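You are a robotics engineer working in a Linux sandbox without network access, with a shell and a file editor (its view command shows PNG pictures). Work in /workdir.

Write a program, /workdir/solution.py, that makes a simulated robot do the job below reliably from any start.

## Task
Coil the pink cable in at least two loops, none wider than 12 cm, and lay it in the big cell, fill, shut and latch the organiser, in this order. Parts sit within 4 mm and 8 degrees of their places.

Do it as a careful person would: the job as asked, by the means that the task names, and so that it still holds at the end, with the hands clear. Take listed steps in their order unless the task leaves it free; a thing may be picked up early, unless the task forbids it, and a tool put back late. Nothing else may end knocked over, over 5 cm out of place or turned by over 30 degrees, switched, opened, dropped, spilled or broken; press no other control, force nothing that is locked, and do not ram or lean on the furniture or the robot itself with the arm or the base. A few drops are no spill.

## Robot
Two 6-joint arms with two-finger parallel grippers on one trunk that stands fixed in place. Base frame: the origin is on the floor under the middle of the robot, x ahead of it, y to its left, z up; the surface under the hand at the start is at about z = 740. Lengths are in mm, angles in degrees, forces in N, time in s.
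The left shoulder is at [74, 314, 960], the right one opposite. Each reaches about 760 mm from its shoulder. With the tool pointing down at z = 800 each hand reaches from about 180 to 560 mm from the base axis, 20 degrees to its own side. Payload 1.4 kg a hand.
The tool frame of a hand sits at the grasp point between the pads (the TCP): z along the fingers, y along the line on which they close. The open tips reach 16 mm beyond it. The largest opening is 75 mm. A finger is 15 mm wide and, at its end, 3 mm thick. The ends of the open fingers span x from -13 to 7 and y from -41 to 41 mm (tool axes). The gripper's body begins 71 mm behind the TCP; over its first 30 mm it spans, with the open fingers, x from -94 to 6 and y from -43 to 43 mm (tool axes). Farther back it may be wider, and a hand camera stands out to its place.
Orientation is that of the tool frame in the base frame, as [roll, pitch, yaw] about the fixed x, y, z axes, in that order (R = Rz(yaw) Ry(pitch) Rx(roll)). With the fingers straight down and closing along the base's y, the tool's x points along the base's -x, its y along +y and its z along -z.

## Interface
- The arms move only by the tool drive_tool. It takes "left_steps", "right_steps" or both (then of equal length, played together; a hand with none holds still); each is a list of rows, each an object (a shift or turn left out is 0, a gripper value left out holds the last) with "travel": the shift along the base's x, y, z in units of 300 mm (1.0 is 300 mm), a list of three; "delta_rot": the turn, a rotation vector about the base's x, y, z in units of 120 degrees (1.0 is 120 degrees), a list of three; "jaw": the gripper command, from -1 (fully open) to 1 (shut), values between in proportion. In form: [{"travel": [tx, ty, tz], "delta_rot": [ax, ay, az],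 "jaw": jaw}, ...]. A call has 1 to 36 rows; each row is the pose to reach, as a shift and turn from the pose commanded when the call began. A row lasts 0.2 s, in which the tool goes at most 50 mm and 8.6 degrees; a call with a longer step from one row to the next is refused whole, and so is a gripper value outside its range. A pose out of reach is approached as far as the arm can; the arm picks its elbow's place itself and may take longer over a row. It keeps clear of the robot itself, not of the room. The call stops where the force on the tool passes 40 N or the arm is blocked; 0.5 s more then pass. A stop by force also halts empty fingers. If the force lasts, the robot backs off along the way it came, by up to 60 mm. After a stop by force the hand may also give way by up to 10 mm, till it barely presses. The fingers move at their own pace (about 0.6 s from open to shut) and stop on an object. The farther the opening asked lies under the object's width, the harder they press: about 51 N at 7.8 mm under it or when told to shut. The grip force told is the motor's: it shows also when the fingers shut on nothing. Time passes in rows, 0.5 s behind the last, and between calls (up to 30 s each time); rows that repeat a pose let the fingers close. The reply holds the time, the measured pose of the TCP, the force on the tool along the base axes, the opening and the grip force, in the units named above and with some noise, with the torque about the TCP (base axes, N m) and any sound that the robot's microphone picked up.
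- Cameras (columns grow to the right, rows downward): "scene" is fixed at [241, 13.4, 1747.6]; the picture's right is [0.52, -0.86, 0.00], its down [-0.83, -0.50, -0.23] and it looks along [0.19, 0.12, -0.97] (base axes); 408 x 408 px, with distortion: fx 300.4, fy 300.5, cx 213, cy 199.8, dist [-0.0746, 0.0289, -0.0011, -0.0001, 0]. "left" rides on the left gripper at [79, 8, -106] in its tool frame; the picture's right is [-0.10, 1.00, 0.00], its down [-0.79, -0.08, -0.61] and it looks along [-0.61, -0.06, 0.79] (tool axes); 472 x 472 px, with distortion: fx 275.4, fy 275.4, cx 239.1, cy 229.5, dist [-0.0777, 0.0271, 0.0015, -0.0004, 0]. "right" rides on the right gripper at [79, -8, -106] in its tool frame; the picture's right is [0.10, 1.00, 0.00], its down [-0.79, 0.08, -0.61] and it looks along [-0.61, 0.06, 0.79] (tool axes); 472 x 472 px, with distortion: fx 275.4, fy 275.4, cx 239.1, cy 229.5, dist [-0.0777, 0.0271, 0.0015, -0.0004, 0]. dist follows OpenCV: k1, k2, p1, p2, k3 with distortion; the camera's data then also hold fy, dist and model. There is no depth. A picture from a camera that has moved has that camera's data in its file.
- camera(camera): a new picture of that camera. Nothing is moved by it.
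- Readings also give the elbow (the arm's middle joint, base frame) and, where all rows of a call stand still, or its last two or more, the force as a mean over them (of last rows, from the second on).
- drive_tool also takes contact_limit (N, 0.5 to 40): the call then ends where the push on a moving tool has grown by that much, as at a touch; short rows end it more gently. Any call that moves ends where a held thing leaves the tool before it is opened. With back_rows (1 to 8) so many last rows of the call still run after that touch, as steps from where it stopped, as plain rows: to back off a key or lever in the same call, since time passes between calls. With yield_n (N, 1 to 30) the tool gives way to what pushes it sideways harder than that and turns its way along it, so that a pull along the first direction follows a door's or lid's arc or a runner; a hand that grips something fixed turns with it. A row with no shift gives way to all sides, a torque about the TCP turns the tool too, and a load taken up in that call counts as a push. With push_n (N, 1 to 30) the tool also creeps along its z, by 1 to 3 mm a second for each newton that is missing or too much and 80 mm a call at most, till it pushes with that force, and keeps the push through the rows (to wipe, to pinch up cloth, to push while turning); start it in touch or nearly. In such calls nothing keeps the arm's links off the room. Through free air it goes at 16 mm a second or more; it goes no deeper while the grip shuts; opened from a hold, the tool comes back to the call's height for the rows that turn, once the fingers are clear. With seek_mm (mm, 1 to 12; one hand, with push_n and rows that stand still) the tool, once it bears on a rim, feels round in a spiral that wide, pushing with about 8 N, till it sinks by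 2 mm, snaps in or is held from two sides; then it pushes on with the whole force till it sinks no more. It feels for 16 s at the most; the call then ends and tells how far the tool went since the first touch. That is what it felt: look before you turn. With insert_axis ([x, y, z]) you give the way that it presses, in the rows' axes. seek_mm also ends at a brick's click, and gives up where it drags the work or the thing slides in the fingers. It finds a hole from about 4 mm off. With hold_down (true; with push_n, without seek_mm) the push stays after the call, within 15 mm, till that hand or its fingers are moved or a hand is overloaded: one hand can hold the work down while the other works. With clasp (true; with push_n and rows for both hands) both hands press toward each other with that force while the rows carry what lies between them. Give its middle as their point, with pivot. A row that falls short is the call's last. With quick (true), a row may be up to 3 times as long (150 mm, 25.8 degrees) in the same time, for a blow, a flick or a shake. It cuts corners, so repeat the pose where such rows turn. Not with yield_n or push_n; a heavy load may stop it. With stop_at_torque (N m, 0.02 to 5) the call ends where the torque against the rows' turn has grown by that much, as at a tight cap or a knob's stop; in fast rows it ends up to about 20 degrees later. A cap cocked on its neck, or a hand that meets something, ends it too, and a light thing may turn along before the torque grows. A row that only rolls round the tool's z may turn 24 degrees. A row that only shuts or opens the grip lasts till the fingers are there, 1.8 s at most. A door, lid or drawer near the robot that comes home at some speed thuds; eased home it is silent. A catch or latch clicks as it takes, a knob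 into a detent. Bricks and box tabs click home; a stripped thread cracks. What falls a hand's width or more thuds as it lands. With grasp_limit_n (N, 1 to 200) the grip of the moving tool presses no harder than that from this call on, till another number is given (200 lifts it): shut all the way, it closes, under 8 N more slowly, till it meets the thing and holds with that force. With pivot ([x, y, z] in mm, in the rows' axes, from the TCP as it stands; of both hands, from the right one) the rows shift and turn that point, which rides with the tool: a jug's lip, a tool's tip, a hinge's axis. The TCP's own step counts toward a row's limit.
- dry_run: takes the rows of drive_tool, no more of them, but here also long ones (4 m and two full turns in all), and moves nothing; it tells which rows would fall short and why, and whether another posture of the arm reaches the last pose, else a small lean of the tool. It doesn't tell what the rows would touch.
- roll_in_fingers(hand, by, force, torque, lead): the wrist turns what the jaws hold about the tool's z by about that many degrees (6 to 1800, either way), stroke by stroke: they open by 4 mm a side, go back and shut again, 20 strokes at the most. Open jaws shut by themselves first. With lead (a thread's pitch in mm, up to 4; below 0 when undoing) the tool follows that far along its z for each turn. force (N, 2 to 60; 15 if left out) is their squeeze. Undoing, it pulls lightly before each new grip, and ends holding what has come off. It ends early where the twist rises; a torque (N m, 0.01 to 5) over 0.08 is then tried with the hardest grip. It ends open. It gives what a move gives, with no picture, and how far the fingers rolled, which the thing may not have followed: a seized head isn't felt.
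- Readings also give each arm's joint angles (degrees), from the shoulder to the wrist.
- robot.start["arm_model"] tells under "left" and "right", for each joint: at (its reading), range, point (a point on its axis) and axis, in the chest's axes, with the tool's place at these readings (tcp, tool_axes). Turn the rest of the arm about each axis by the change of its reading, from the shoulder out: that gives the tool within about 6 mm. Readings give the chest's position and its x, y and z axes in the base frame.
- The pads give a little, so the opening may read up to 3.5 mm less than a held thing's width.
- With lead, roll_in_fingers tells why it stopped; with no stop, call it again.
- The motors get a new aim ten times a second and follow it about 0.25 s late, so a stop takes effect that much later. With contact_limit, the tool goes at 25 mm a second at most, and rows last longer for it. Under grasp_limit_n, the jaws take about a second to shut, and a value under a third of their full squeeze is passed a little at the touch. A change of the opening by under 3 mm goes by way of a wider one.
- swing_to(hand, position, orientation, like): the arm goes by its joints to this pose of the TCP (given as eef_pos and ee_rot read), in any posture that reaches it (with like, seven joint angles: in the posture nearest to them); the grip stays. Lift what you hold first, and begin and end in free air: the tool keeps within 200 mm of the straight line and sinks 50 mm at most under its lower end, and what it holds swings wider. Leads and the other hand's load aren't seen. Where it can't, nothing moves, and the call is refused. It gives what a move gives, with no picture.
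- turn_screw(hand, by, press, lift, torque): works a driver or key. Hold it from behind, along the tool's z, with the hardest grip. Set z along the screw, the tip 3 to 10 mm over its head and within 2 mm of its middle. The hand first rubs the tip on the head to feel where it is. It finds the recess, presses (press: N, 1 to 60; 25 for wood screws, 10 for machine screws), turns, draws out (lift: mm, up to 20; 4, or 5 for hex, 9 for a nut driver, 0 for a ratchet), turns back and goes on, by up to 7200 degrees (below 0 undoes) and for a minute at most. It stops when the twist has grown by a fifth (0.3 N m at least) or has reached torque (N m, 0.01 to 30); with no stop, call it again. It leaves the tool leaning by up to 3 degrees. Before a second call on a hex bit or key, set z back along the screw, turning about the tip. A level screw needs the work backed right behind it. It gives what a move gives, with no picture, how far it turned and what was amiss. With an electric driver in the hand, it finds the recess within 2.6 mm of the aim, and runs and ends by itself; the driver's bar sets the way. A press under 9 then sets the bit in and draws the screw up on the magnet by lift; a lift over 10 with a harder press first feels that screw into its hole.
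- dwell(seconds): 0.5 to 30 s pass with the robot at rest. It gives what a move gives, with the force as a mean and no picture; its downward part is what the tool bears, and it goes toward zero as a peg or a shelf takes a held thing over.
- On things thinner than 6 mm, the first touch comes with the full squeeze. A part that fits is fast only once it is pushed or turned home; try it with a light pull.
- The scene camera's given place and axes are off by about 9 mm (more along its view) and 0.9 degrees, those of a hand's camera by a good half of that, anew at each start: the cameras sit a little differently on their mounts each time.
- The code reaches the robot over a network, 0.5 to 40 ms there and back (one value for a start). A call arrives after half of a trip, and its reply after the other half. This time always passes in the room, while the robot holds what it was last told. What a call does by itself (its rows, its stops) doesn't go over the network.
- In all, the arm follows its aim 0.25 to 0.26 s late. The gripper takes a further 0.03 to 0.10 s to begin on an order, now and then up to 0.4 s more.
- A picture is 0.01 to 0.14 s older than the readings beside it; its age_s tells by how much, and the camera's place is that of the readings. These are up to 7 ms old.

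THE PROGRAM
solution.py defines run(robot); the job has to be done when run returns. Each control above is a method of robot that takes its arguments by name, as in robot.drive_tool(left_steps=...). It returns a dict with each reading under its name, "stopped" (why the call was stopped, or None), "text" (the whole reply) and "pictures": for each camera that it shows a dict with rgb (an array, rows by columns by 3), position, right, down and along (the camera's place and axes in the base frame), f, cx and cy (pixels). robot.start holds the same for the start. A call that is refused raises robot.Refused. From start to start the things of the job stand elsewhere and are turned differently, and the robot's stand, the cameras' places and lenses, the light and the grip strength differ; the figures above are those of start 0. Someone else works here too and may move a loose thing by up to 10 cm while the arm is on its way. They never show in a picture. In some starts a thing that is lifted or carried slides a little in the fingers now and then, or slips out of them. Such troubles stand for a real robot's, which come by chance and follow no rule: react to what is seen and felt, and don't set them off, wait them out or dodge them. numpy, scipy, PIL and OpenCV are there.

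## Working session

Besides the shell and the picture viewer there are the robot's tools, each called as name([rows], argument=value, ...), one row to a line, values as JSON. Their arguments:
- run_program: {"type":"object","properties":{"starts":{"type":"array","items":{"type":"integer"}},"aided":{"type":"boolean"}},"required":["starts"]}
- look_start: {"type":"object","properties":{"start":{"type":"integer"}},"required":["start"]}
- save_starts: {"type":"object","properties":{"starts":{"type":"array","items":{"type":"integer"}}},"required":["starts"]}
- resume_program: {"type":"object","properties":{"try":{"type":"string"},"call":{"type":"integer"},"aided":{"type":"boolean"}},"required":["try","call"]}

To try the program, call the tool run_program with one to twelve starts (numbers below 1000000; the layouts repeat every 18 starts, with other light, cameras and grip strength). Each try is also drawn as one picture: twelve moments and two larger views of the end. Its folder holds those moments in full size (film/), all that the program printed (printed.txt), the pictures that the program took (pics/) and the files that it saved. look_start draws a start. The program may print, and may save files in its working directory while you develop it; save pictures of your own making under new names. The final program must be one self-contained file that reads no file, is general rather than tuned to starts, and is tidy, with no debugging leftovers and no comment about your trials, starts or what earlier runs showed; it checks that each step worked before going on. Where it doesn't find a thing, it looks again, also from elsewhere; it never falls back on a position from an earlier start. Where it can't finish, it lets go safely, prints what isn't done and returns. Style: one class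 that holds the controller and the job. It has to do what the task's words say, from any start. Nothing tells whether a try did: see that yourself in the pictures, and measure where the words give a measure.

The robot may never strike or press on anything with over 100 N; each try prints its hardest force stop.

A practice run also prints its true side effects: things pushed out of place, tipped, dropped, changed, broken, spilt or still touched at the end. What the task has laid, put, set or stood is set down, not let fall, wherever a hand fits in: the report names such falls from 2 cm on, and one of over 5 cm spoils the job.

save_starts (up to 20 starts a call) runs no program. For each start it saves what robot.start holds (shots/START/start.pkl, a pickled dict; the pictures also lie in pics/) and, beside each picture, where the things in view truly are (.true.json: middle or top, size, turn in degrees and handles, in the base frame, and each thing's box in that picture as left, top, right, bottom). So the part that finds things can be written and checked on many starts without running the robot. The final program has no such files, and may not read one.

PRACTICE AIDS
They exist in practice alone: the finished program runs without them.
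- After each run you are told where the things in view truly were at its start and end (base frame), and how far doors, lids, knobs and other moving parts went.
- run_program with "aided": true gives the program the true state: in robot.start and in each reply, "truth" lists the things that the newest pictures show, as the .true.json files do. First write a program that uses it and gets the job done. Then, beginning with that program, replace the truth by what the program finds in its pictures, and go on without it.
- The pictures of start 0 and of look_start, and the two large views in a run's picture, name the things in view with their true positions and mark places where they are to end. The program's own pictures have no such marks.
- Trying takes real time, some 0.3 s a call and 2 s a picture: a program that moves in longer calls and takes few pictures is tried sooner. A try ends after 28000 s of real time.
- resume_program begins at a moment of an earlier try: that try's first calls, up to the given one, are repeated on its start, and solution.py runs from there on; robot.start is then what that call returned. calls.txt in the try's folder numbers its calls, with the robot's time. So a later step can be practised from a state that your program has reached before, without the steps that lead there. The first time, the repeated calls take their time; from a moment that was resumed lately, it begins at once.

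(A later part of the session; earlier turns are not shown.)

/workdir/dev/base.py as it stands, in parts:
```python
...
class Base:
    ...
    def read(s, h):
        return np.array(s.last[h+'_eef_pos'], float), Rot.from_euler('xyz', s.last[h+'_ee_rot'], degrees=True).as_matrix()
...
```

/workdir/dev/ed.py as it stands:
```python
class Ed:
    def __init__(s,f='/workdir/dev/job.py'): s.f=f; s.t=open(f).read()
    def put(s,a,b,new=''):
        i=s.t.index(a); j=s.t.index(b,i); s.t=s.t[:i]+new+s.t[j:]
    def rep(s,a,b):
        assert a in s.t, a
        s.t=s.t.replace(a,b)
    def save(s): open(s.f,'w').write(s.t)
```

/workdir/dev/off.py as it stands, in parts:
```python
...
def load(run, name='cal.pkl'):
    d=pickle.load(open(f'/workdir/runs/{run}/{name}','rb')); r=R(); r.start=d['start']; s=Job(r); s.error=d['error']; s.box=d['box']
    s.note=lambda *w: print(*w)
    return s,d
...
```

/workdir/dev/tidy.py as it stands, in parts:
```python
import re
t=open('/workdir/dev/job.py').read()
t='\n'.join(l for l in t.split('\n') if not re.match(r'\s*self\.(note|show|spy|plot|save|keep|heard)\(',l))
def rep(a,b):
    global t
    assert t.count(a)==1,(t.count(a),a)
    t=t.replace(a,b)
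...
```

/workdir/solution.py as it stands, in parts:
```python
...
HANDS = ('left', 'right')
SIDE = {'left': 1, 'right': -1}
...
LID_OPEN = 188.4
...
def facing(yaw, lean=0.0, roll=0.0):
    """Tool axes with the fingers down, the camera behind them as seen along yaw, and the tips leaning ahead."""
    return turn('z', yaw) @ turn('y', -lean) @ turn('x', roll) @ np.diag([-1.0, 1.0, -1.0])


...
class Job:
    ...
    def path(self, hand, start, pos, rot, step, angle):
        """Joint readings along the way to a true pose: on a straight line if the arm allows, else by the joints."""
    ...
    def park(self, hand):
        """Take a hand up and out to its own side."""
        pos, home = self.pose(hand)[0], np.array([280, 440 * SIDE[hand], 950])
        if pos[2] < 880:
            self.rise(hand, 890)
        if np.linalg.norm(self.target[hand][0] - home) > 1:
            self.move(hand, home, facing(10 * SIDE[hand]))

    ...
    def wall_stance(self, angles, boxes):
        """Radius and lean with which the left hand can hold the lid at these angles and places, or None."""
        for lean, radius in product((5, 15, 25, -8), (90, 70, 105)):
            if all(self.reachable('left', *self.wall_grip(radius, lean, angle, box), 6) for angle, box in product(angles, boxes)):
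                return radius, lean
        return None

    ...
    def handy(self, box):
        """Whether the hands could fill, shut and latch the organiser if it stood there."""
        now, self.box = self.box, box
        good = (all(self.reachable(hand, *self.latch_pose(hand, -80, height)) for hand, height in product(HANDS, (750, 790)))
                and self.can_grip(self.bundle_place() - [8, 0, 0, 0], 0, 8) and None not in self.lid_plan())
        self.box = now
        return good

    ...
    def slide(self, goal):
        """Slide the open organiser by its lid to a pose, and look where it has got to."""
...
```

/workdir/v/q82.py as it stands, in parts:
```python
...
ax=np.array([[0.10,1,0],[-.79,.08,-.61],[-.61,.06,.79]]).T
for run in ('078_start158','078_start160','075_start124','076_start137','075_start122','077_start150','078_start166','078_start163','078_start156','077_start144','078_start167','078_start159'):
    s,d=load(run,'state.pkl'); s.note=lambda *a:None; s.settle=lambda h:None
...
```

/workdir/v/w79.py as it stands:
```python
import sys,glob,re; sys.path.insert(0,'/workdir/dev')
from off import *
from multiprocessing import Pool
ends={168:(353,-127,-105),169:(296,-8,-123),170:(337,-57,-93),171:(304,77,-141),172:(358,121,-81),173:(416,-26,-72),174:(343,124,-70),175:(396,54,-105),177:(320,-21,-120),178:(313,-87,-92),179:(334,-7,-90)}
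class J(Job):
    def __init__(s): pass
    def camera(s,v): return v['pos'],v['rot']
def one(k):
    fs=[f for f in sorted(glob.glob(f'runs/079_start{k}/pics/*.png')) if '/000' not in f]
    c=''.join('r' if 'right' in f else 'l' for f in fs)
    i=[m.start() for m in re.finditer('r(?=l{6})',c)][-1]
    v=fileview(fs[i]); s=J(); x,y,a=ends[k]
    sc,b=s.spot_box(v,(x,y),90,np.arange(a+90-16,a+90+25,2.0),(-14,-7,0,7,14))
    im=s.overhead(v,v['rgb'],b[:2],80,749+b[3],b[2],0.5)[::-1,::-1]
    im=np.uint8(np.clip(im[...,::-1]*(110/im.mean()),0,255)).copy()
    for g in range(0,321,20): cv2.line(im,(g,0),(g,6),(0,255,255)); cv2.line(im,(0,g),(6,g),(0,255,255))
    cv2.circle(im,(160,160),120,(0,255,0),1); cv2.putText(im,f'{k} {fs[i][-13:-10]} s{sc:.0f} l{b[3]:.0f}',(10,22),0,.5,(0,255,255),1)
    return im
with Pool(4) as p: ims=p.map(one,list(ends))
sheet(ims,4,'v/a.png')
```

View /workdir/v/a.png

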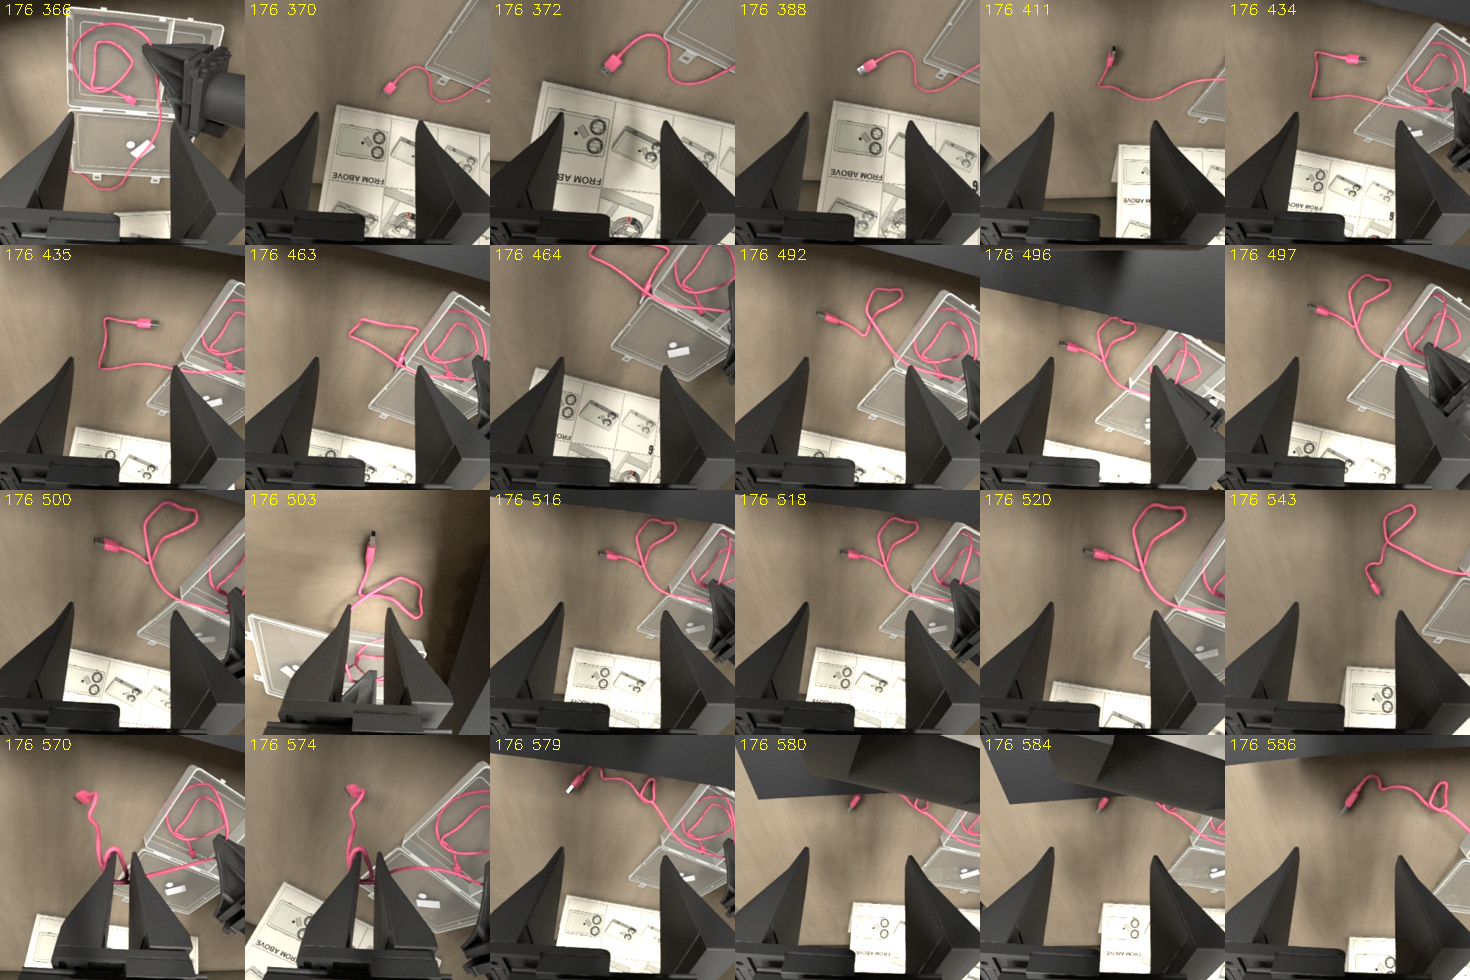

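```bash
cd /workdir; cat > v/e81.py <<'EOF'
import sys; sys.path.insert(0,'/workdir/dev')
from ed import Ed
e=Ed()
e.rep("""    def make_room(self):
""","""    def set_out(self):
        \"\"\"Bring the organiser within reach, with room beside it to lay the cable out clear of the robot's platform.\"\"\"
        if self.box[0] < 295 and self.box[1] < -40:
            for hand in HANDS:
                self.park(hand)
            self.slide(np.r_[318, self.box[1:]])
        self.make_room()

    def make_room(self):
""")
e.rep("('bring the organiser within reach', self.make_room)","('bring the organiser within reach', self.set_out)")
e.save()
EOF
python v/e81.py; python dev/tidy.py && python -m py_compile solution.py && diff solution.py dev/final_079.py; cp solution.py dev/final_080.py; sed -n '/def survey/,/def pink_map/p' solution.py; sed -n '/def take_middle/,+14p' solution.py; for d in runs/078_start*; do echo $d $(head -1 $d/log.txt | cut -c1-32); done; python - <<'EOF'
import sys; sys.path.insert(0,'/workdir/dev')
from off import *
for run,b in (('078_start158',(257,-89,-4)),('078_start160',(277,-73,4))):
    try:
        s,d=load(run); s.box=np.array(b,float); goal=np.r_[318,s.box[1:]]
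        s.pose=lambda h: (np.array([280,440*SIDE[h],950.]),facing(10*SIDE[h])); s.reading=s.pose
        print(run,s.wall_stance([LID_OPEN],[s.box,goal]),s.handy(goal))
    except Exception as x: print(run,repr(x))
EOF
```

```text
1717,1724d1716
<     def set_out(self):
<         """Bring the organiser within reach, with room beside it to lay the cable out clear of the robot's platform."""
<         if self.box[0] < 295 and self.box[1] < -40:
<             for hand in HANDS:
<                 self.park(hand)
<             self.slide(np.r_[318, self.box[1:]])
<         self.make_room()
< 
1838c1830
<         steps = [('find the organiser', self.survey), ('bring the organiser within reach', self.set_out),
---
>         steps = [('find the organiser', self.survey), ('bring the organiser within reach', self.make_room),
    def survey(self):
        """Find the organiser and calibrate both arms on it."""
        for higher in (0, 25, -15):
            for hand in sorted(HANDS, key=lambda h: -SIDE[h] * self.pose(h)[0][1]):
                self.park(hand)
            views, box = [], self.search_box()
            middle = self.placed([30, 25, TABLE], box)
            for hand, side in SIDE.items():
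                self.park(OTHER[hand])
                for swing, lean, roll, height in ((70, 0, 0, 930), (45, 20, 0, 940), (20, 0, 18, 890), (0, 0, 0, 870),
                                                  (-10, 25, 0, 900), (-45, 0, -12, 910), (-70, 0, 0, 930)):
                    views.append(self.look(hand, middle, yaw=self.radial(hand, middle) + side * swing, lean=lean,
                                           roll=side * roll, height=height + higher))
            self.park('right')
            views = list(filter(None, views))
            if self.register(views, box):
                self.target = {hand: self.chain(hand, self.aims[hand] + self.error[hand][:6])[:2] for hand in HANDS}
                return views
            self.error = {hand: np.zeros(12) for hand in HANDS}
        raise self.Failed('the arms could not be calibrated on the organiser')

    # ---------------------------------------------------------------- the pink cable

    def pink_map(self, view, centre, half, height=TABLE + 3):
    def take_middle(self):
        """Draw the cable across the big cell and pinch its middle; gives how far that is from the wide plug."""
        misses, fetches, gaps = 2, 0, 13
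        for _ in range(12):
            line = self.cable(gaps)
            gaps = gaps + 7 if line is None else 13
            if line is None:
                continue
            surplus = int(np.clip(0.85 * (len(line) - TRACED / 4), 0, 15))      # where it hangs in the air it looks longer
            wanted = int(MIDDLE / 4) + surplus
            near = sorted(range(wanted - 70, wanted + 25), key=lambda k: abs(k - wanted - 0.3))
            grip = final = None
            if misses < 2:
                self.park('right')
                grip = final = self.strand_grip('left', line, [k for k in near[:9] if self.off_box(line[k]) < 60], (PITCH,))
runs/078_start156 40.4 box [280.1 129.6 36.3] [(3
runs/078_start157 35.8 box [356.9 88. -9.7] [(3
runs/078_start158 37.8 box [262.8 -89.2 -3.6] [(3
runs/078_start159 40.9 box [264.7 34.7 -20. ] [(3
runs/078_start160 40.5 box [283.9 -70.3 4.7] [(3
runs/078_start161 39.5 box [314.7 32.1 3.7] [(3
runs/078_start162 32.3 box [390.8 99.2 10.1] [(3
runs/078_start163 39.5 box [295.9 12.5 -13.2] [(3
runs/078_start164 39.6 box [377.1 5.7 9. ] [(3
runs/078_start165 40.0 box [242.1 23.3 -23.7] [(3
runs/078_start166 39.4 box [336.7 -28.9 1.6] [(3
runs/078_start167 39.9 box [251.3 -15.8 20.7] [(3
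078_start158 (90, 5) True
078_start160 (90, 5) True
```

run_program(starts=[180,181,182,183,184,185,187,190,194,196,197,212], aided=false)

```text
start 180: the program ran to its end; ended at 593 s after 447 calls; force stops 0; side effects: none; picture: runs/080_start180/film.png
truly, at the start (base frame, mm): pink cable middle [443.0, -170.0, 742.0]; big cell top [400.0, 96.0, 742.0], turned -81.0 degrees; guest cable organiser middle [393.0, 128.0, 753.0], turned -81.0 degrees; strapped white cable middle [416.0, 199.0, 752.0], turned -81.0 degrees; strapped white cable middle [454.0, 375.0, 750.0], turned -124.0 degrees; organiser lid middle [524.0, 148.0, 751.0], turned to 188.4 degrees (shut 0.0, open 200.0); wide pink plug middle [600.0, -125.0, 744.0], turned -85.0 degrees
truly, at the end (base frame, mm): pink cable middle [443.0, 56.0, 750.0]; big cell top [443.0, 62.0, 742.0], turned -81.0 degrees; guest cable organiser middle [437.0, 95.0, 753.0], turned -81.0 degrees; strapped white cable middle [458.0, 165.0, 752.0], turned -81.0 degrees; strapped white cable middle [395.0, 155.0, 752.0], turned -80.0 degrees; left organiser latch middle [365.0, 140.0, 764.0], turned to 0.0 degrees (shut 0.0, open 110.0); organiser lid middle [438.0, 95.0, 773.0], turned to -0.0 degrees (shut 0.0, open 200.0); small pink plug middle [490.0, 103.0, 748.0], turned -13.0 degrees
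truly, parts that move: organiser lid turns from 0 (shut) to 200 (open) degrees: 188.4 at the start, -0 to 188.7 on the way, -0 at the end; left organiser latch turns from 0 (shut) to 110 (open) degrees: 88 at the start, -0 to 88.5 on the way, 0 at the end; right organiser latch turns from 0 (shut) to 110 (open) degrees: 88 at the start, -0 to 88.5 on the way, 0 at the end

start 181: the program ran to its end; ended at 490 s after 385 calls; force stops 1, the hardest at 40 N; side effects: none; picture: runs/080_start181/film.png
truly, at the start (base frame, mm): pink cable middle [320.0, -256.0, 742.0]; big cell top [299.0, 6.0, 742.0], turned -104.0 degrees; guest cable organiser middle [305.0, 39.0, 753.0], turned -104.0 degrees; strapped white cable middle [353.0, 96.0, 752.0], turned -104.0 degrees; strapped white cable middle [335.0, 234.0, 750.0], turned -178.0 degrees; organiser lid middle [433.0, 7.0, 751.0], turned to 188.4 degrees (shut 0.0, open 200.0); wide pink plug middle [483.0, -261.0, 744.0], turned -102.0 degrees; small pink plug middle [470.0, -319.0, 743.0], turned -102.0 degrees; leaflet middle [631.0, -44.0, 873.0], turned -94.0 degrees
truly, at the end (base frame, mm): pink cable middle [294.0, 9.0, 761.0]; big cell top [300.0, 29.0, 742.0], turned -102.0 degrees; guest cable organiser middle [305.0, 62.0, 753.0], turned -102.0 degrees; strapped white cable middle [353.0, 119.0, 752.0], turned -102.0 degrees; strapped white cable middle [335.0, 234.0, 750.0], turned -178.0 degrees; small pink plug middle [364.0, 68.0, 747.0], turned -24.0 degrees; wide pink plug middle [238.0, -52.0, 751.0], turned 117.0 degrees
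truly, parts that move: organiser lid turns from 0 (shut) to 200 (open) degrees: 188.4 at the start, 188.4 to 188.4 on the way, 188.4 at the end; left organiser latch turns from 0 (shut) to 110 (open) degrees: 88 at the start, 88 to 88.2 on the way, 88.2 at the end; right organiser latch turns from 0 (shut) to 110 (open) degrees: 88 at the start, 88 to 88.6 on the way, 88.6 at the end
Stopped: the pink cable could not be laid in a loop. Not done: coil the pink cable in the big cell; put the white cable in its cell; shut the lid; close the left latch; close the right latch.

start 182: the program ran to its end; ended at 555 s after 402 calls; force stops 0; side effects: none; picture: runs/080_start182/film.png
truly, at the start (base frame, mm): pink cable middle [352.0, -336.0, 742.0]; big cell top [382.0, 11.0, 742.0], turned -81.0 degrees; guest cable organiser middle [375.0, 43.0, 753.0], turned -81.0 degrees; strapped white cable middle [397.0, 115.0, 752.0], turned -81.0 degrees; strapped white cable middle [335.0, 274.0, 750.0], turned -89.0 degrees; organiser lid middle [505.0, 65.0, 751.0], turned to 188.4 degrees (shut 0.0, open 200.0); wide pink plug middle [490.0, -249.0, 744.0], turned -68.0 degrees; small pink plug middle [512.0, -305.0, 743.0], turned -68.0 degrees
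truly, at the end (base frame, mm): pink cable middle [406.0, -28.0, 747.0]; big cell top [399.0, -17.0, 742.0], turned -82.0 degrees; guest cable organiser middle [393.0, 16.0, 753.0], turned -82.0 degrees; strapped white cable middle [414.0, 89.0, 752.0], turned -81.0 degrees; strapped white cable middle [352.0, 77.0, 752.0], turned -79.0 degrees; left organiser latch middle [321.0, 62.0, 764.0], turned to 0.0 degrees (shut 0.0, open 110.0); wide pink plug middle [397.0, -74.0, 754.0], turned 71.0 degrees; right organiser latch middle [338.0, -49.0, 764.0], turned to 0.0 degrees (shut 0.0, open 110.0)
truly, parts that move: organiser lid turns from 0 (shut) to 200 (open) degrees: 188.4 at the start, -0 to 188.4 on the way, -0 at the end; left organiser latch turns from 0 (shut) to 110 (open) degrees: 88 at the start, -0 to 88.5 on the way, 0 at the end; right organiser latch turns from 0 (shut) to 110 (open) degrees: 88 at the start, -0 to 88.5 on the way, 0 at the end

start 183: the program ran to its end; ended at 635 s after 472 calls; force stops 0; side effects: none; picture: runs/080_start183/film.png
truly, at the start (base frame, mm): pink cable middle [344.0, -246.0, 742.0]; big cell top [265.0, 21.0, 742.0], turned -114.0 degrees; guest cable organiser middle [277.0, 52.0, 753.0], turned -114.0 degrees; strapped white cable middle [335.0, 100.0, 752.0], turned -114.0 degrees; strapped white cable middle [334.0, 297.0, 750.0], turned -69.0 degrees; organiser lid middle [398.0, -2.0, 751.0], turned to 188.4 degrees (shut 0.0, open 200.0); wide pink plug middle [473.0, -145.0, 744.0], turned -63.0 degrees; small pink plug middle [500.0, -199.0, 743.0], turned -63.0 degrees; leaflet middle [677.0, 85.0, 873.0], turned -100.0 degrees
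truly, at the end (base frame, mm): pink cable middle [363.0, -51.0, 751.0]; big cell top [358.0, -40.0, 742.0], turned -118.0 degrees; guest cable organiser middle [372.0, -10.0, 753.0], turned -118.0 degrees; strapped white cable middle [431.0, 34.0, 752.0], turned -118.0 degrees; strapped white cable middle [377.0, 66.0, 752.0], turned -118.0 degrees; left organiser latch middle [342.0, 70.0, 764.0], turned to 0.0 degrees (shut 0.0, open 110.0)
truly, parts that move: organiser lid turns from 0 (shut) to 200 (open) degrees: 188.4 at the start, -0 to 189.1 on the way, -0 at the end; right organiser latch turns from 0 (shut) to 110 (open) degrees: 88 at the start, 0 to 88.5 on the way, 0 at the end; left organiser latch turns from 0 (shut) to 110 (open) degrees: 88 at the start, 0 to 110 on the way, 0 at the end

start 184: the program ran to its end; ended at 598 s after 424 calls; force stops 0; side effects: none; picture: runs/080_start184/film.png
truly, at the start (base frame, mm): pink cable middle [302.0, -409.0, 742.0]; big cell top [332.0, -38.0, 742.0], turned -90.0 degrees; guest cable organiser middle [330.0, -5.0, 753.0], turned -90.0 degrees; strapped white cable middle [363.0, 62.0, 752.0], turned -90.0 degrees; strapped white cable middle [431.0, 209.0, 750.0], turned 94.0 degrees; wide pink plug middle [448.0, -336.0, 744.0], turned -74.0 degrees; organiser lid middle [462.0, -4.0, 751.0], turned to 188.4 degrees (shut 0.0, open 200.0); small pink plug middle [464.0, -394.0, 743.0], turned -74.0 degrees
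truly, at the end (base frame, mm): pink cable middle [362.0, -85.0, 749.0]; big cell top [364.0, -78.0, 742.0], turned -94.0 degrees; guest cable organiser middle [365.0, -45.0, 753.0], turned -94.0 degrees; strapped white cable middle [401.0, 21.0, 752.0], turned -93.0 degrees; strapped white cable middle [339.0, 23.0, 752.0], turned -94.0 degrees; wide pink plug middle [343.0, -132.0, 752.0], turned 101.0 degrees; right organiser latch middle [297.0, -96.0, 764.0], turned to 0.0 degrees (shut 0.0, open 110.0); organiser lid middle [367.0, -45.0, 773.0], turned to -0.0 degrees (shut 0.0, open 200.0)
truly, parts that move: organiser lid turns from 0 (shut) to 200 (open) degrees: 188.4 at the start, -0 to 188.4 on the way, -0 at the end; left organiser latch turns from 0 (shut) to 110 (open) degrees: 88 at the start, 0 to 88.6 on the way, 0 at the end; right organiser latch turns from 0 (shut) to 110 (open) degrees: 88 at the start, 0 to 88.6 on the way, 0 at the end

start 185: the program ran to its end; ended at 620 s after 460 calls; force stops 0; side effects: none; picture: runs/080_start185/film.png
truly, at the start (base frame, mm): pink cable middle [343.0, -236.0, 742.0]; big cell top [258.0, -6.0, 742.0], turned -67.0 degrees; guest cable organiser middle [243.0, 24.0, 753.0], turned -67.0 degrees; strapped white cable middle [248.0, 99.0, 752.0], turned -67.0 degrees; strapped white cable middle [244.0, 220.0, 750.0], turned -149.0 degrees; small pink plug middle [509.0, -220.0, 743.0], turned -103.0 degrees; wide pink plug middle [523.0, -162.0, 744.0], turned -103.0 degrees; organiser lid middle [365.0, 75.0, 751.0], turned to 188.4 degrees (shut 0.0, open 200.0); left organiser latch middle [411.0, 155.0, 743.0], turned to 88.0 degrees (shut 0.0, open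 110.0); leaflet middle [679.0, 81.0, 873.0], turned -93.0 degrees
truly, at the end (base frame, mm): pink cable middle [335.0, -19.0, 751.0]; big cell top [332.0, -4.0, 742.0], turned -72.0 degrees; guest cable organiser middle [320.0, 27.0, 753.0], turned -72.0 degrees; strapped white cable middle [329.0, 100.0, 752.0], turned -71.0 degrees; strapped white cable middle [269.0, 81.0, 752.0], turned -71.0 degrees; wide pink plug middle [346.0, -60.0, 753.0], turned 117.0 degrees; right organiser latch middle [276.0, -47.0, 764.0], turned to 0.0 degrees (shut 0.0, open 110.0); left organiser latch middle [241.0, 60.0, 764.0], turned to 0.0 degrees (shut 0.0, open 110.0)
truly, parts that move: organiser lid turns from 0 (shut) to 200 (open) degrees: 188.4 at the start, -0 to 188.9 on the way, -0 at the end; left organiser latch turns from 0 (shut) to 110 (open) degrees: 88 at the start, 0 to 88.5 on the way, 0 at the end; right organiser latch turns from 0 (shut) to 110 (open) degrees: 88 at the start, 0 to 88.5 on the way, 0 at the end

start 187: the program ran to its end; ended at 606 s after 447 calls; force stops 0; side effects: none; picture: runs/080_start187/film.png
truly, at the start (base frame, mm): pink cable middle [304.0, -326.0, 742.0]; big cell top [289.0, 10.0, 742.0], turned -118.0 degrees; guest cable organiser middle [303.0, 40.0, 753.0], turned -118.0 degrees; strapped white cable middle [364.0, 83.0, 752.0], turned -118.0 degrees; strapped white cable middle [271.0, 245.0, 750.0], turned -178.0 degrees; wide pink plug middle [431.0, -223.0, 744.0], turned -62.0 degrees; small pink plug middle [459.0, -276.0, 743.0], turned -62.0 degrees; organiser lid middle [420.0, -22.0, 751.0], turned to 188.4 degrees (shut 0.0, open 200.0); leaflet middle [670.0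, 129.0, 873.0], turned -79.0 degrees
truly, at the end (base frame, mm): pink cable middle [296.0, -12.0, 750.0]; big cell top [300.0, -6.0, 742.0], turned -125.0 degrees; guest cable organiser middle [318.0, 22.0, 753.0], turned -125.0 degrees; strapped white cable middle [385.0, 62.0, 752.0], turned -122.0 degrees; strapped white cable middle [331.0, 94.0, 752.0], turned -123.0 degrees; left organiser latch middle [299.0, 105.0, 764.0], turned to 0.0 degrees (shut 0.0, open 110.0); wide pink plug middle [325.0, -42.0, 748.0], turned 163.0 degrees; small pink plug middle [310.0, 53.0, 746.0], turned 11.0 degrees
truly, parts that move: organiser lid turns from 0 (shut) to 200 (open) degrees: 188.4 at the start, -0 to 190.2 on the way, -0 at the end; right organiser latch turns from 0 (shut) to 110 (open) degrees: 88 at the start, 0 to 88.6 on the way, 0 at the end; left organiser latch turns from 0 (shut) to 110 (open) degrees: 88 at the start, -0 to 88.6 on the way, 0 at the end

start 190: the program ran to its end; ended at 611 s after 450 calls; force stops 0; side effects: none; picture: runs/080_start190/film.png
truly, at the start (base frame, mm): pink cable middle [365.0, -256.0, 742.0]; big cell top [355.0, 145.0, 742.0], turned -67.0 degrees; guest cable organiser middle [340.0, 175.0, 753.0], turned -67.0 degrees; strapped white cable middle [345.0, 250.0, 752.0], turned -67.0 degrees; strapped white cable middle [280.0, 367.0, 750.0], turned 134.0 degrees; organiser lid middle [462.0, 226.0, 751.0], turned to 188.4 degrees (shut 0.0, open 200.0); wide pink plug middle [511.0, -184.0, 744.0], turned -74.0 degrees; small pink plug middle [527.0, -242.0, 743.0], turned -75.0 degrees
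truly, at the end (base frame, mm): pink cable middle [356.0, 80.0, 751.0]; big cell top [364.0, 93.0, 742.0], turned -73.0 degrees; guest cable organiser middle [353.0, 124.0, 753.0], turned -73.0 degrees; strapped white cable middle [363.0, 200.0, 752.0], turned -72.0 degrees; strapped white cable middle [302.0, 178.0, 752.0], turned -72.0 degrees; left organiser latch middle [275.0, 159.0, 764.0], turned to 0.0 degrees (shut 0.0, open 110.0); organiser lid middle [354.0, 125.0, 773.0], turned to -0.0 degrees (shut 0.0, open 200.0); small pink plug middle [404.0, 138.0, 748.0], turned -14.0 degrees; right organiser latch middle [308.0, 52.0, 764.0], turned to 0.0 degrees (shut 0.0, open 110.0)
truly, parts that move: organiser lid turns from 0 (shut) to 200 (open) degrees: 188.4 at the start, -0 to 189.7 on the way, -0 at the end; left organiser latch turns from 0 (shut) to 110 (open) degrees: 88 at the start, -0 to 88.5 on the way, 0 at the end; right organiser latch turns from 0 (shut) to 110 (open) degrees: 88 at the start, -0 to 88.5 on the way, 0 at the end

start 194: the program ran to its end; ended at 638 s after 463 calls; force stops 0; side effects: none; picture: runs/080_start194/film.png
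truly, at the start (base frame, mm): pink cable middle [286.0, -313.0, 742.0]; big cell top [257.0, -89.0, 742.0], turned -94.0 degrees; guest cable organiser middle [257.0, -56.0, 753.0], turned -94.0 degrees; strapped white cable middle [295.0, 8.0, 752.0], turned -94.0 degrees; strapped white cable middle [378.0, 288.0, 750.0], turned 118.0 degrees; wide pink plug middle [380.0, -243.0, 744.0], turned -87.0 degrees; small pink plug middle [384.0, -303.0, 743.0], turned -87.0 degrees; organiser lid middle [389.0, -65.0, 751.0], turned to 188.4 degrees (shut 0.0, open 200.0); leaflet middle [657.0, -172.0, 873.0], turned -100.0 degrees
truly, at the end (base frame, mm): pink cable middle [339.0, -125.0, 748.0]; big cell top [340.0, -127.0, 742.0], turned -97.0 degrees; guest cable organiser middle [342.0, -94.0, 753.0], turned -97.0 degrees; strapped white cable middle [381.0, -31.0, 752.0], turned -97.0 degrees; strapped white cable middle [319.0, -23.0, 752.0], turned -97.0 degrees; right organiser latch middle [272.0, -142.0, 764.0], turned to 0.0 degrees (shut 0.0, open 110.0); wide pink plug middle [335.0, -129.0, 746.0], turned 150.0 degrees; organiser lid middle [344.0, -94.0, 773.0], turned to -0.0 degrees (shut 0.0, open 200.0); small pink plug middle [381.0, -80.0, 746.0], turned -13.0 degrees; left organiser latch middle [285.0, -30.0, 764.0], turned to 0.0 degrees (shut 0.0, open 110.0)
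truly, parts that move: organiser lid turns from 0 (shut) to 200 (open) degrees: 188.4 at the start, -0 to 188.5 on the way, -0 at the end; left organiser latch turns from 0 (shut) to 110 (open) degrees: 88 at the start, -0 to 88.5 on the way, 0 at the end; right organiser latch turns from 0 (shut) to 110 (open) degrees: 88 at the start, -0 to 88.5 on the way, 0 at the end

start 196: the program ran to its end; ended at 614 s after 447 calls; force stops 0; side effects: none; picture: runs/080_start196/film.png
truly, at the start (base frame, mm): pink cable middle [296.0, -277.0, 742.0]; big cell top [277.0, -73.0, 742.0], turned -86.0 degrees; guest cable organiser middle [273.0, -39.0, 753.0], turned -86.0 degrees; strapped white cable middle [302.0, 29.0, 752.0], turned -86.0 degrees; strapped white cable middle [394.0, 203.0, 750.0], turned 96.0 degrees; organiser lid middle [405.0, -31.0, 751.0], turned to 188.4 degrees (shut 0.0, open 200.0); small pink plug middle [443.0, -235.0, 743.0], turned -107.0 degrees; wide pink plug middle [461.0, -178.0, 744.0], turned -107.0 degrees; leaflet middle [674.0, -143.0, 873.0], turned -79.0 degrees
truly, at the end (base frame, mm): pink cable middle [346.0, -115.0, 748.0]; big cell top [347.0, -107.0, 742.0], turned -88.0 degrees; guest cable organiser middle [344.0, -74.0, 753.0], turned -88.0 degrees; strapped white cable middle [374.0, -6.0, 752.0], turned -88.0 degrees; strapped white cable middle [311.0, -6.0, 752.0], turned -88.0 degrees; right organiser latch middle [282.0, -132.0, 764.0], turned to 0.0 degrees (shut 0.0, open 110.0); wide pink plug middle [380.0, -153.0, 752.0], turned 110.0 degrees; organiser lid middle [346.0, -74.0, 773.0], turned to -0.0 degrees (shut 0.0, open 200.0); small pink plug middle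 [398.0, -85.0, 746.0], turned -28.0 degrees
truly, parts that move: organiser lid turns from 0 (shut) to 200 (open) degrees: 188.4 at the start, -0 to 188.6 on the way, -0 at the end; right organiser latch turns from 0 (shut) to 110 (open) degrees: 88 at the start, -0 to 88.5 on the way, 0 at the end; left organiser latch turns from 0 (shut) to 110 (open) degrees: 88 at the start, -0 to 88.5 on the way, 0 at the end

start 197: the program ran to its end; ended at 554 s after 410 calls; force stops 0; side effects: none; picture: runs/080_start197/film.png
truly, at the start (base frame, mm): pink cable middle [342.0, -210.0, 742.0]; big cell top [306.0, 34.0, 742.0], turned -86.0 degrees; guest cable organiser middle [302.0, 67.0, 753.0], turned -86.0 degrees; strapped white cable middle [331.0, 136.0, 752.0], turned -86.0 degrees; strapped white cable middle [389.0, 298.0, 750.0], turned 56.0 degrees; wide pink plug middle [501.0, -244.0, 744.0], turned -113.0 degrees; small pink plug middle [478.0, -299.0, 743.0], turned -113.0 degrees; organiser lid middle [434.0, 76.0, 751.0], turned to 188.4 degrees (shut 0.0, open 200.0); left organiser latch middle [504.0, 136.0, 743.0], turned to 88.0 degrees (shut 0.0, open 110.0); leaflet middle [694.0, -37.0, 873.0], turned -86.0 degrees
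truly, at the end (base frame, mm): pink cable middle [344.0, -15.0, 750.0]; big cell top [342.0, -12.0, 742.0], turned -89.0 degrees; guest cable organiser middle [340.0, 21.0, 753.0], turned -89.0 degrees; strapped white cable middle [370.0, 89.0, 752.0], turned -89.0 degrees; strapped white cable middle [308.0, 86.0, 752.0], turned -88.0 degrees; left organiser latch middle [275.0, 76.0, 764.0], turned to 0.0 degrees (shut 0.0, open 110.0); wide pink plug middle [316.0, -60.0, 751.0], turned 120.0 degrees; right organiser latch middle [277.0, -36.0, 764.0], turned to 0.0 degrees (shut 0.0, open 110.0)
truly, parts that move: organiser lid turns from 0 (shut) to 200 (open) degrees: 188.4 at the start, -0 to 188.4 on the way, -0 at the end; left organiser latch turns from 0 (shut) to 110 (open) degrees: 88 at the start, -0 to 88.5 on the way, 0 at the end; right organiser latch turns from 0 (shut) to 110 (open) degrees: 88 at the start, -0 to 88.5 on the way, 0 at the end

start 212: the program ran to its end; ended at 647 s after 481 calls; force stops 0; side effects: none; picture: runs/080_start212/film.png
truly, at the start (base frame, mm): pink cable middle [286.0, -313.0, 742.0]; big cell top [257.0, -89.0, 742.0], turned -94.0 degrees; guest cable organiser middle [257.0, -56.0, 753.0], turned -94.0 degrees; strapped white cable middle [295.0, 8.0, 752.0], turned -94.0 degrees; strapped white cable middle [378.0, 288.0, 750.0], turned 118.0 degrees; wide pink plug middle [380.0, -243.0, 744.0], turned -87.0 degrees; small pink plug middle [384.0, -303.0, 743.0], turned -87.0 degrees; organiser lid middle [389.0, -65.0, 751.0], turned to 188.4 degrees (shut 0.0, open 200.0); leaflet middle [657.0, -172.0, 873.0], turned -100.0 degrees
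truly, at the end (base frame, mm): pink cable middle [346.0, -136.0, 747.0]; big cell top [343.0, -127.0, 742.0], turned -100.0 degrees; guest cable organiser middle [347.0, -94.0, 753.0], turned -100.0 degrees; strapped white cable middle [389.0, -35.0, 752.0], turned -100.0 degrees; strapped white cable middle [327.0, -24.0, 752.0], turned -99.0 degrees; wide pink plug middle [368.0, -169.0, 753.0], turned -24.0 degrees; right organiser latch middle [274.0, -138.0, 764.0], turned to 0.0 degrees (shut 0.0, open 110.0); organiser lid middle [349.0, -94.0, 773.0], turned to -0.0 degrees (shut 0.0, open 200.0); small pink plug middle [401.0, -97.0, 745.0], turned -33.0 degrees
truly, parts that move: organiser lid turns from 0 (shut) to 200 (open) degrees: 188.4 at the start, -0 to 188.5 on the way, -0 at the end; left organiser latch turns from 0 (shut) to 110 (open) degrees: 88 at the start, -0 to 88.5 on the way, 0 at the end; right organiser latch turns from 0 (shut) to 110 (open) degrees: 88 at the start, -0 to 88.5 on the way, 0 at the end
```

```bash
cd /workdir; python - <<'EOF'
t=open('v/w79.py').read()
i=t.index('ends={'); j=t.index('\n',i)
t=t[:i]+"ends={180:(443,62,-81),182:(399,-17,-82),183:(358,-40,-118),184:(364,-78,-94),185:(332,-4,-72),187:(300,-6,-125),190:(364,93,-73),194:(340,-127,-97),196:(347,-107,-88),197:(342,-12,-89),212:(343,-127,-100)}"+t[j:]
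open('v/w80.py','w').write(t.replace('079_','080_'))
EOF
timeout 60 python v/w80.py; cmp solution.py runs/080_start212/solution.py && echo same; grep -n -i "stop\|force" runs/080_start181/calls.txt | head
```

```text
same
```

View /workdir/v/a.png

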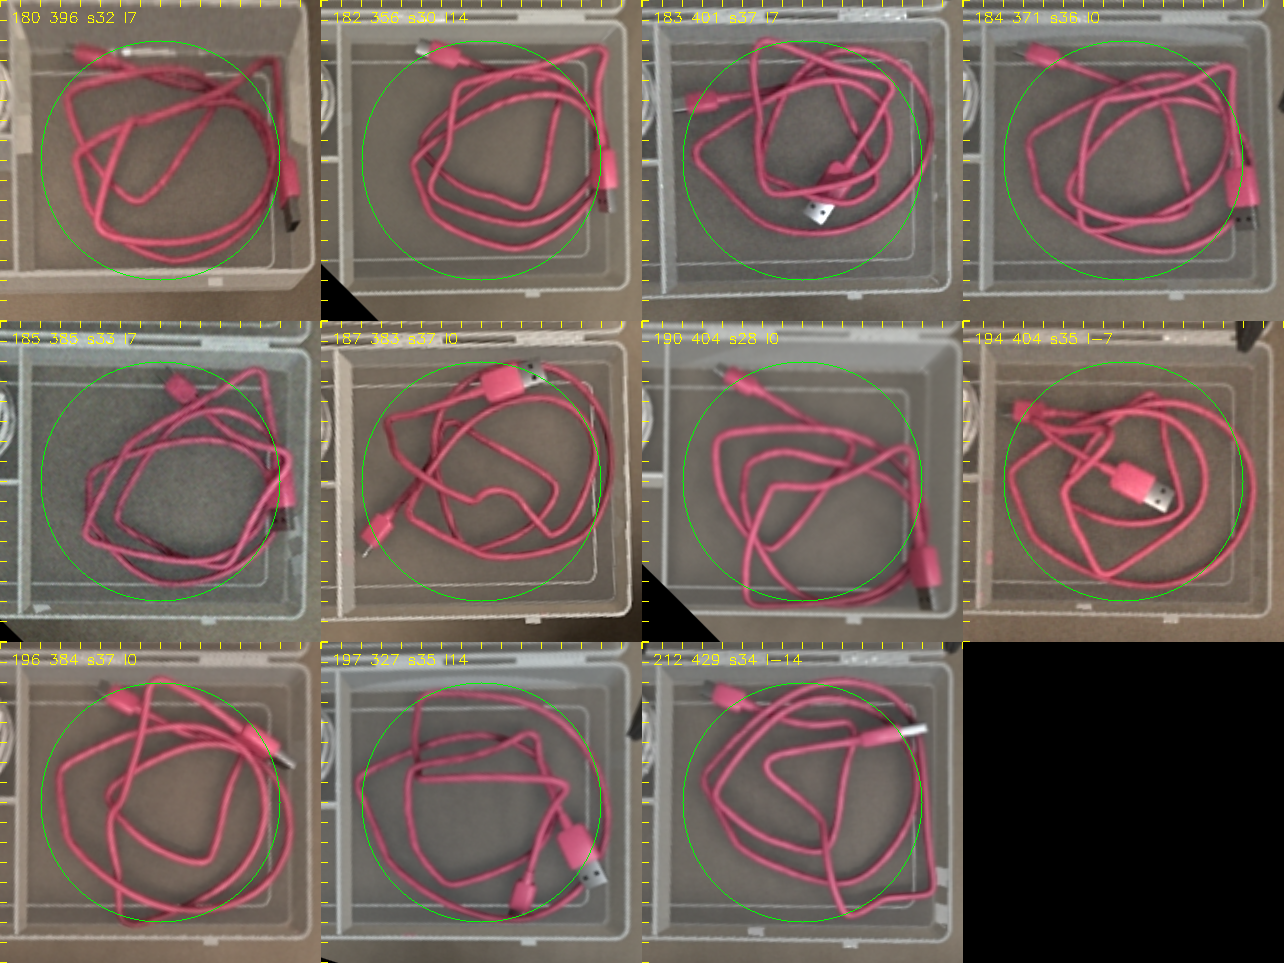

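View /workdir/runs/080_start181/film.png

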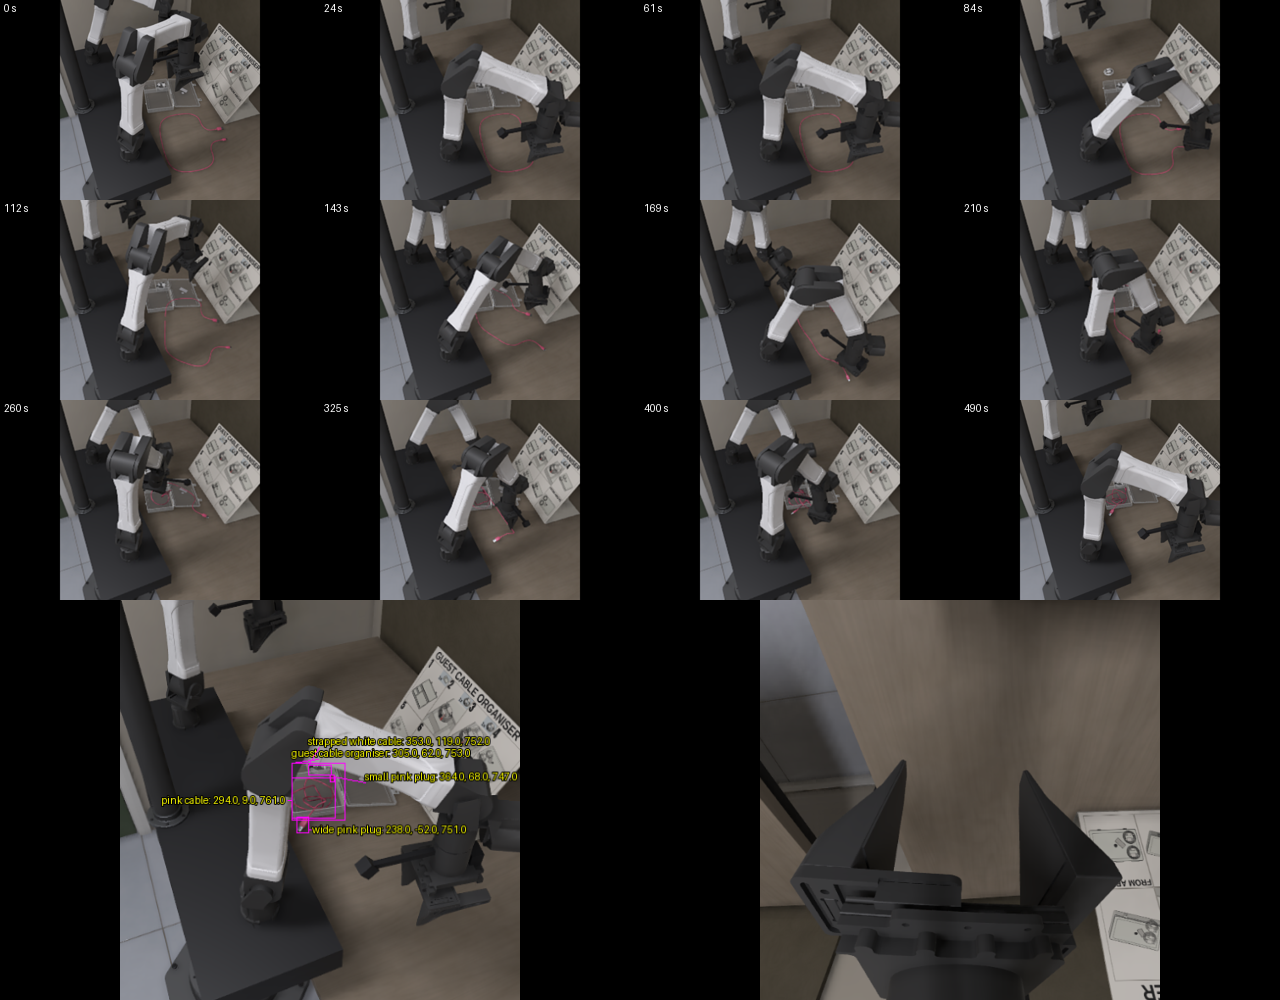

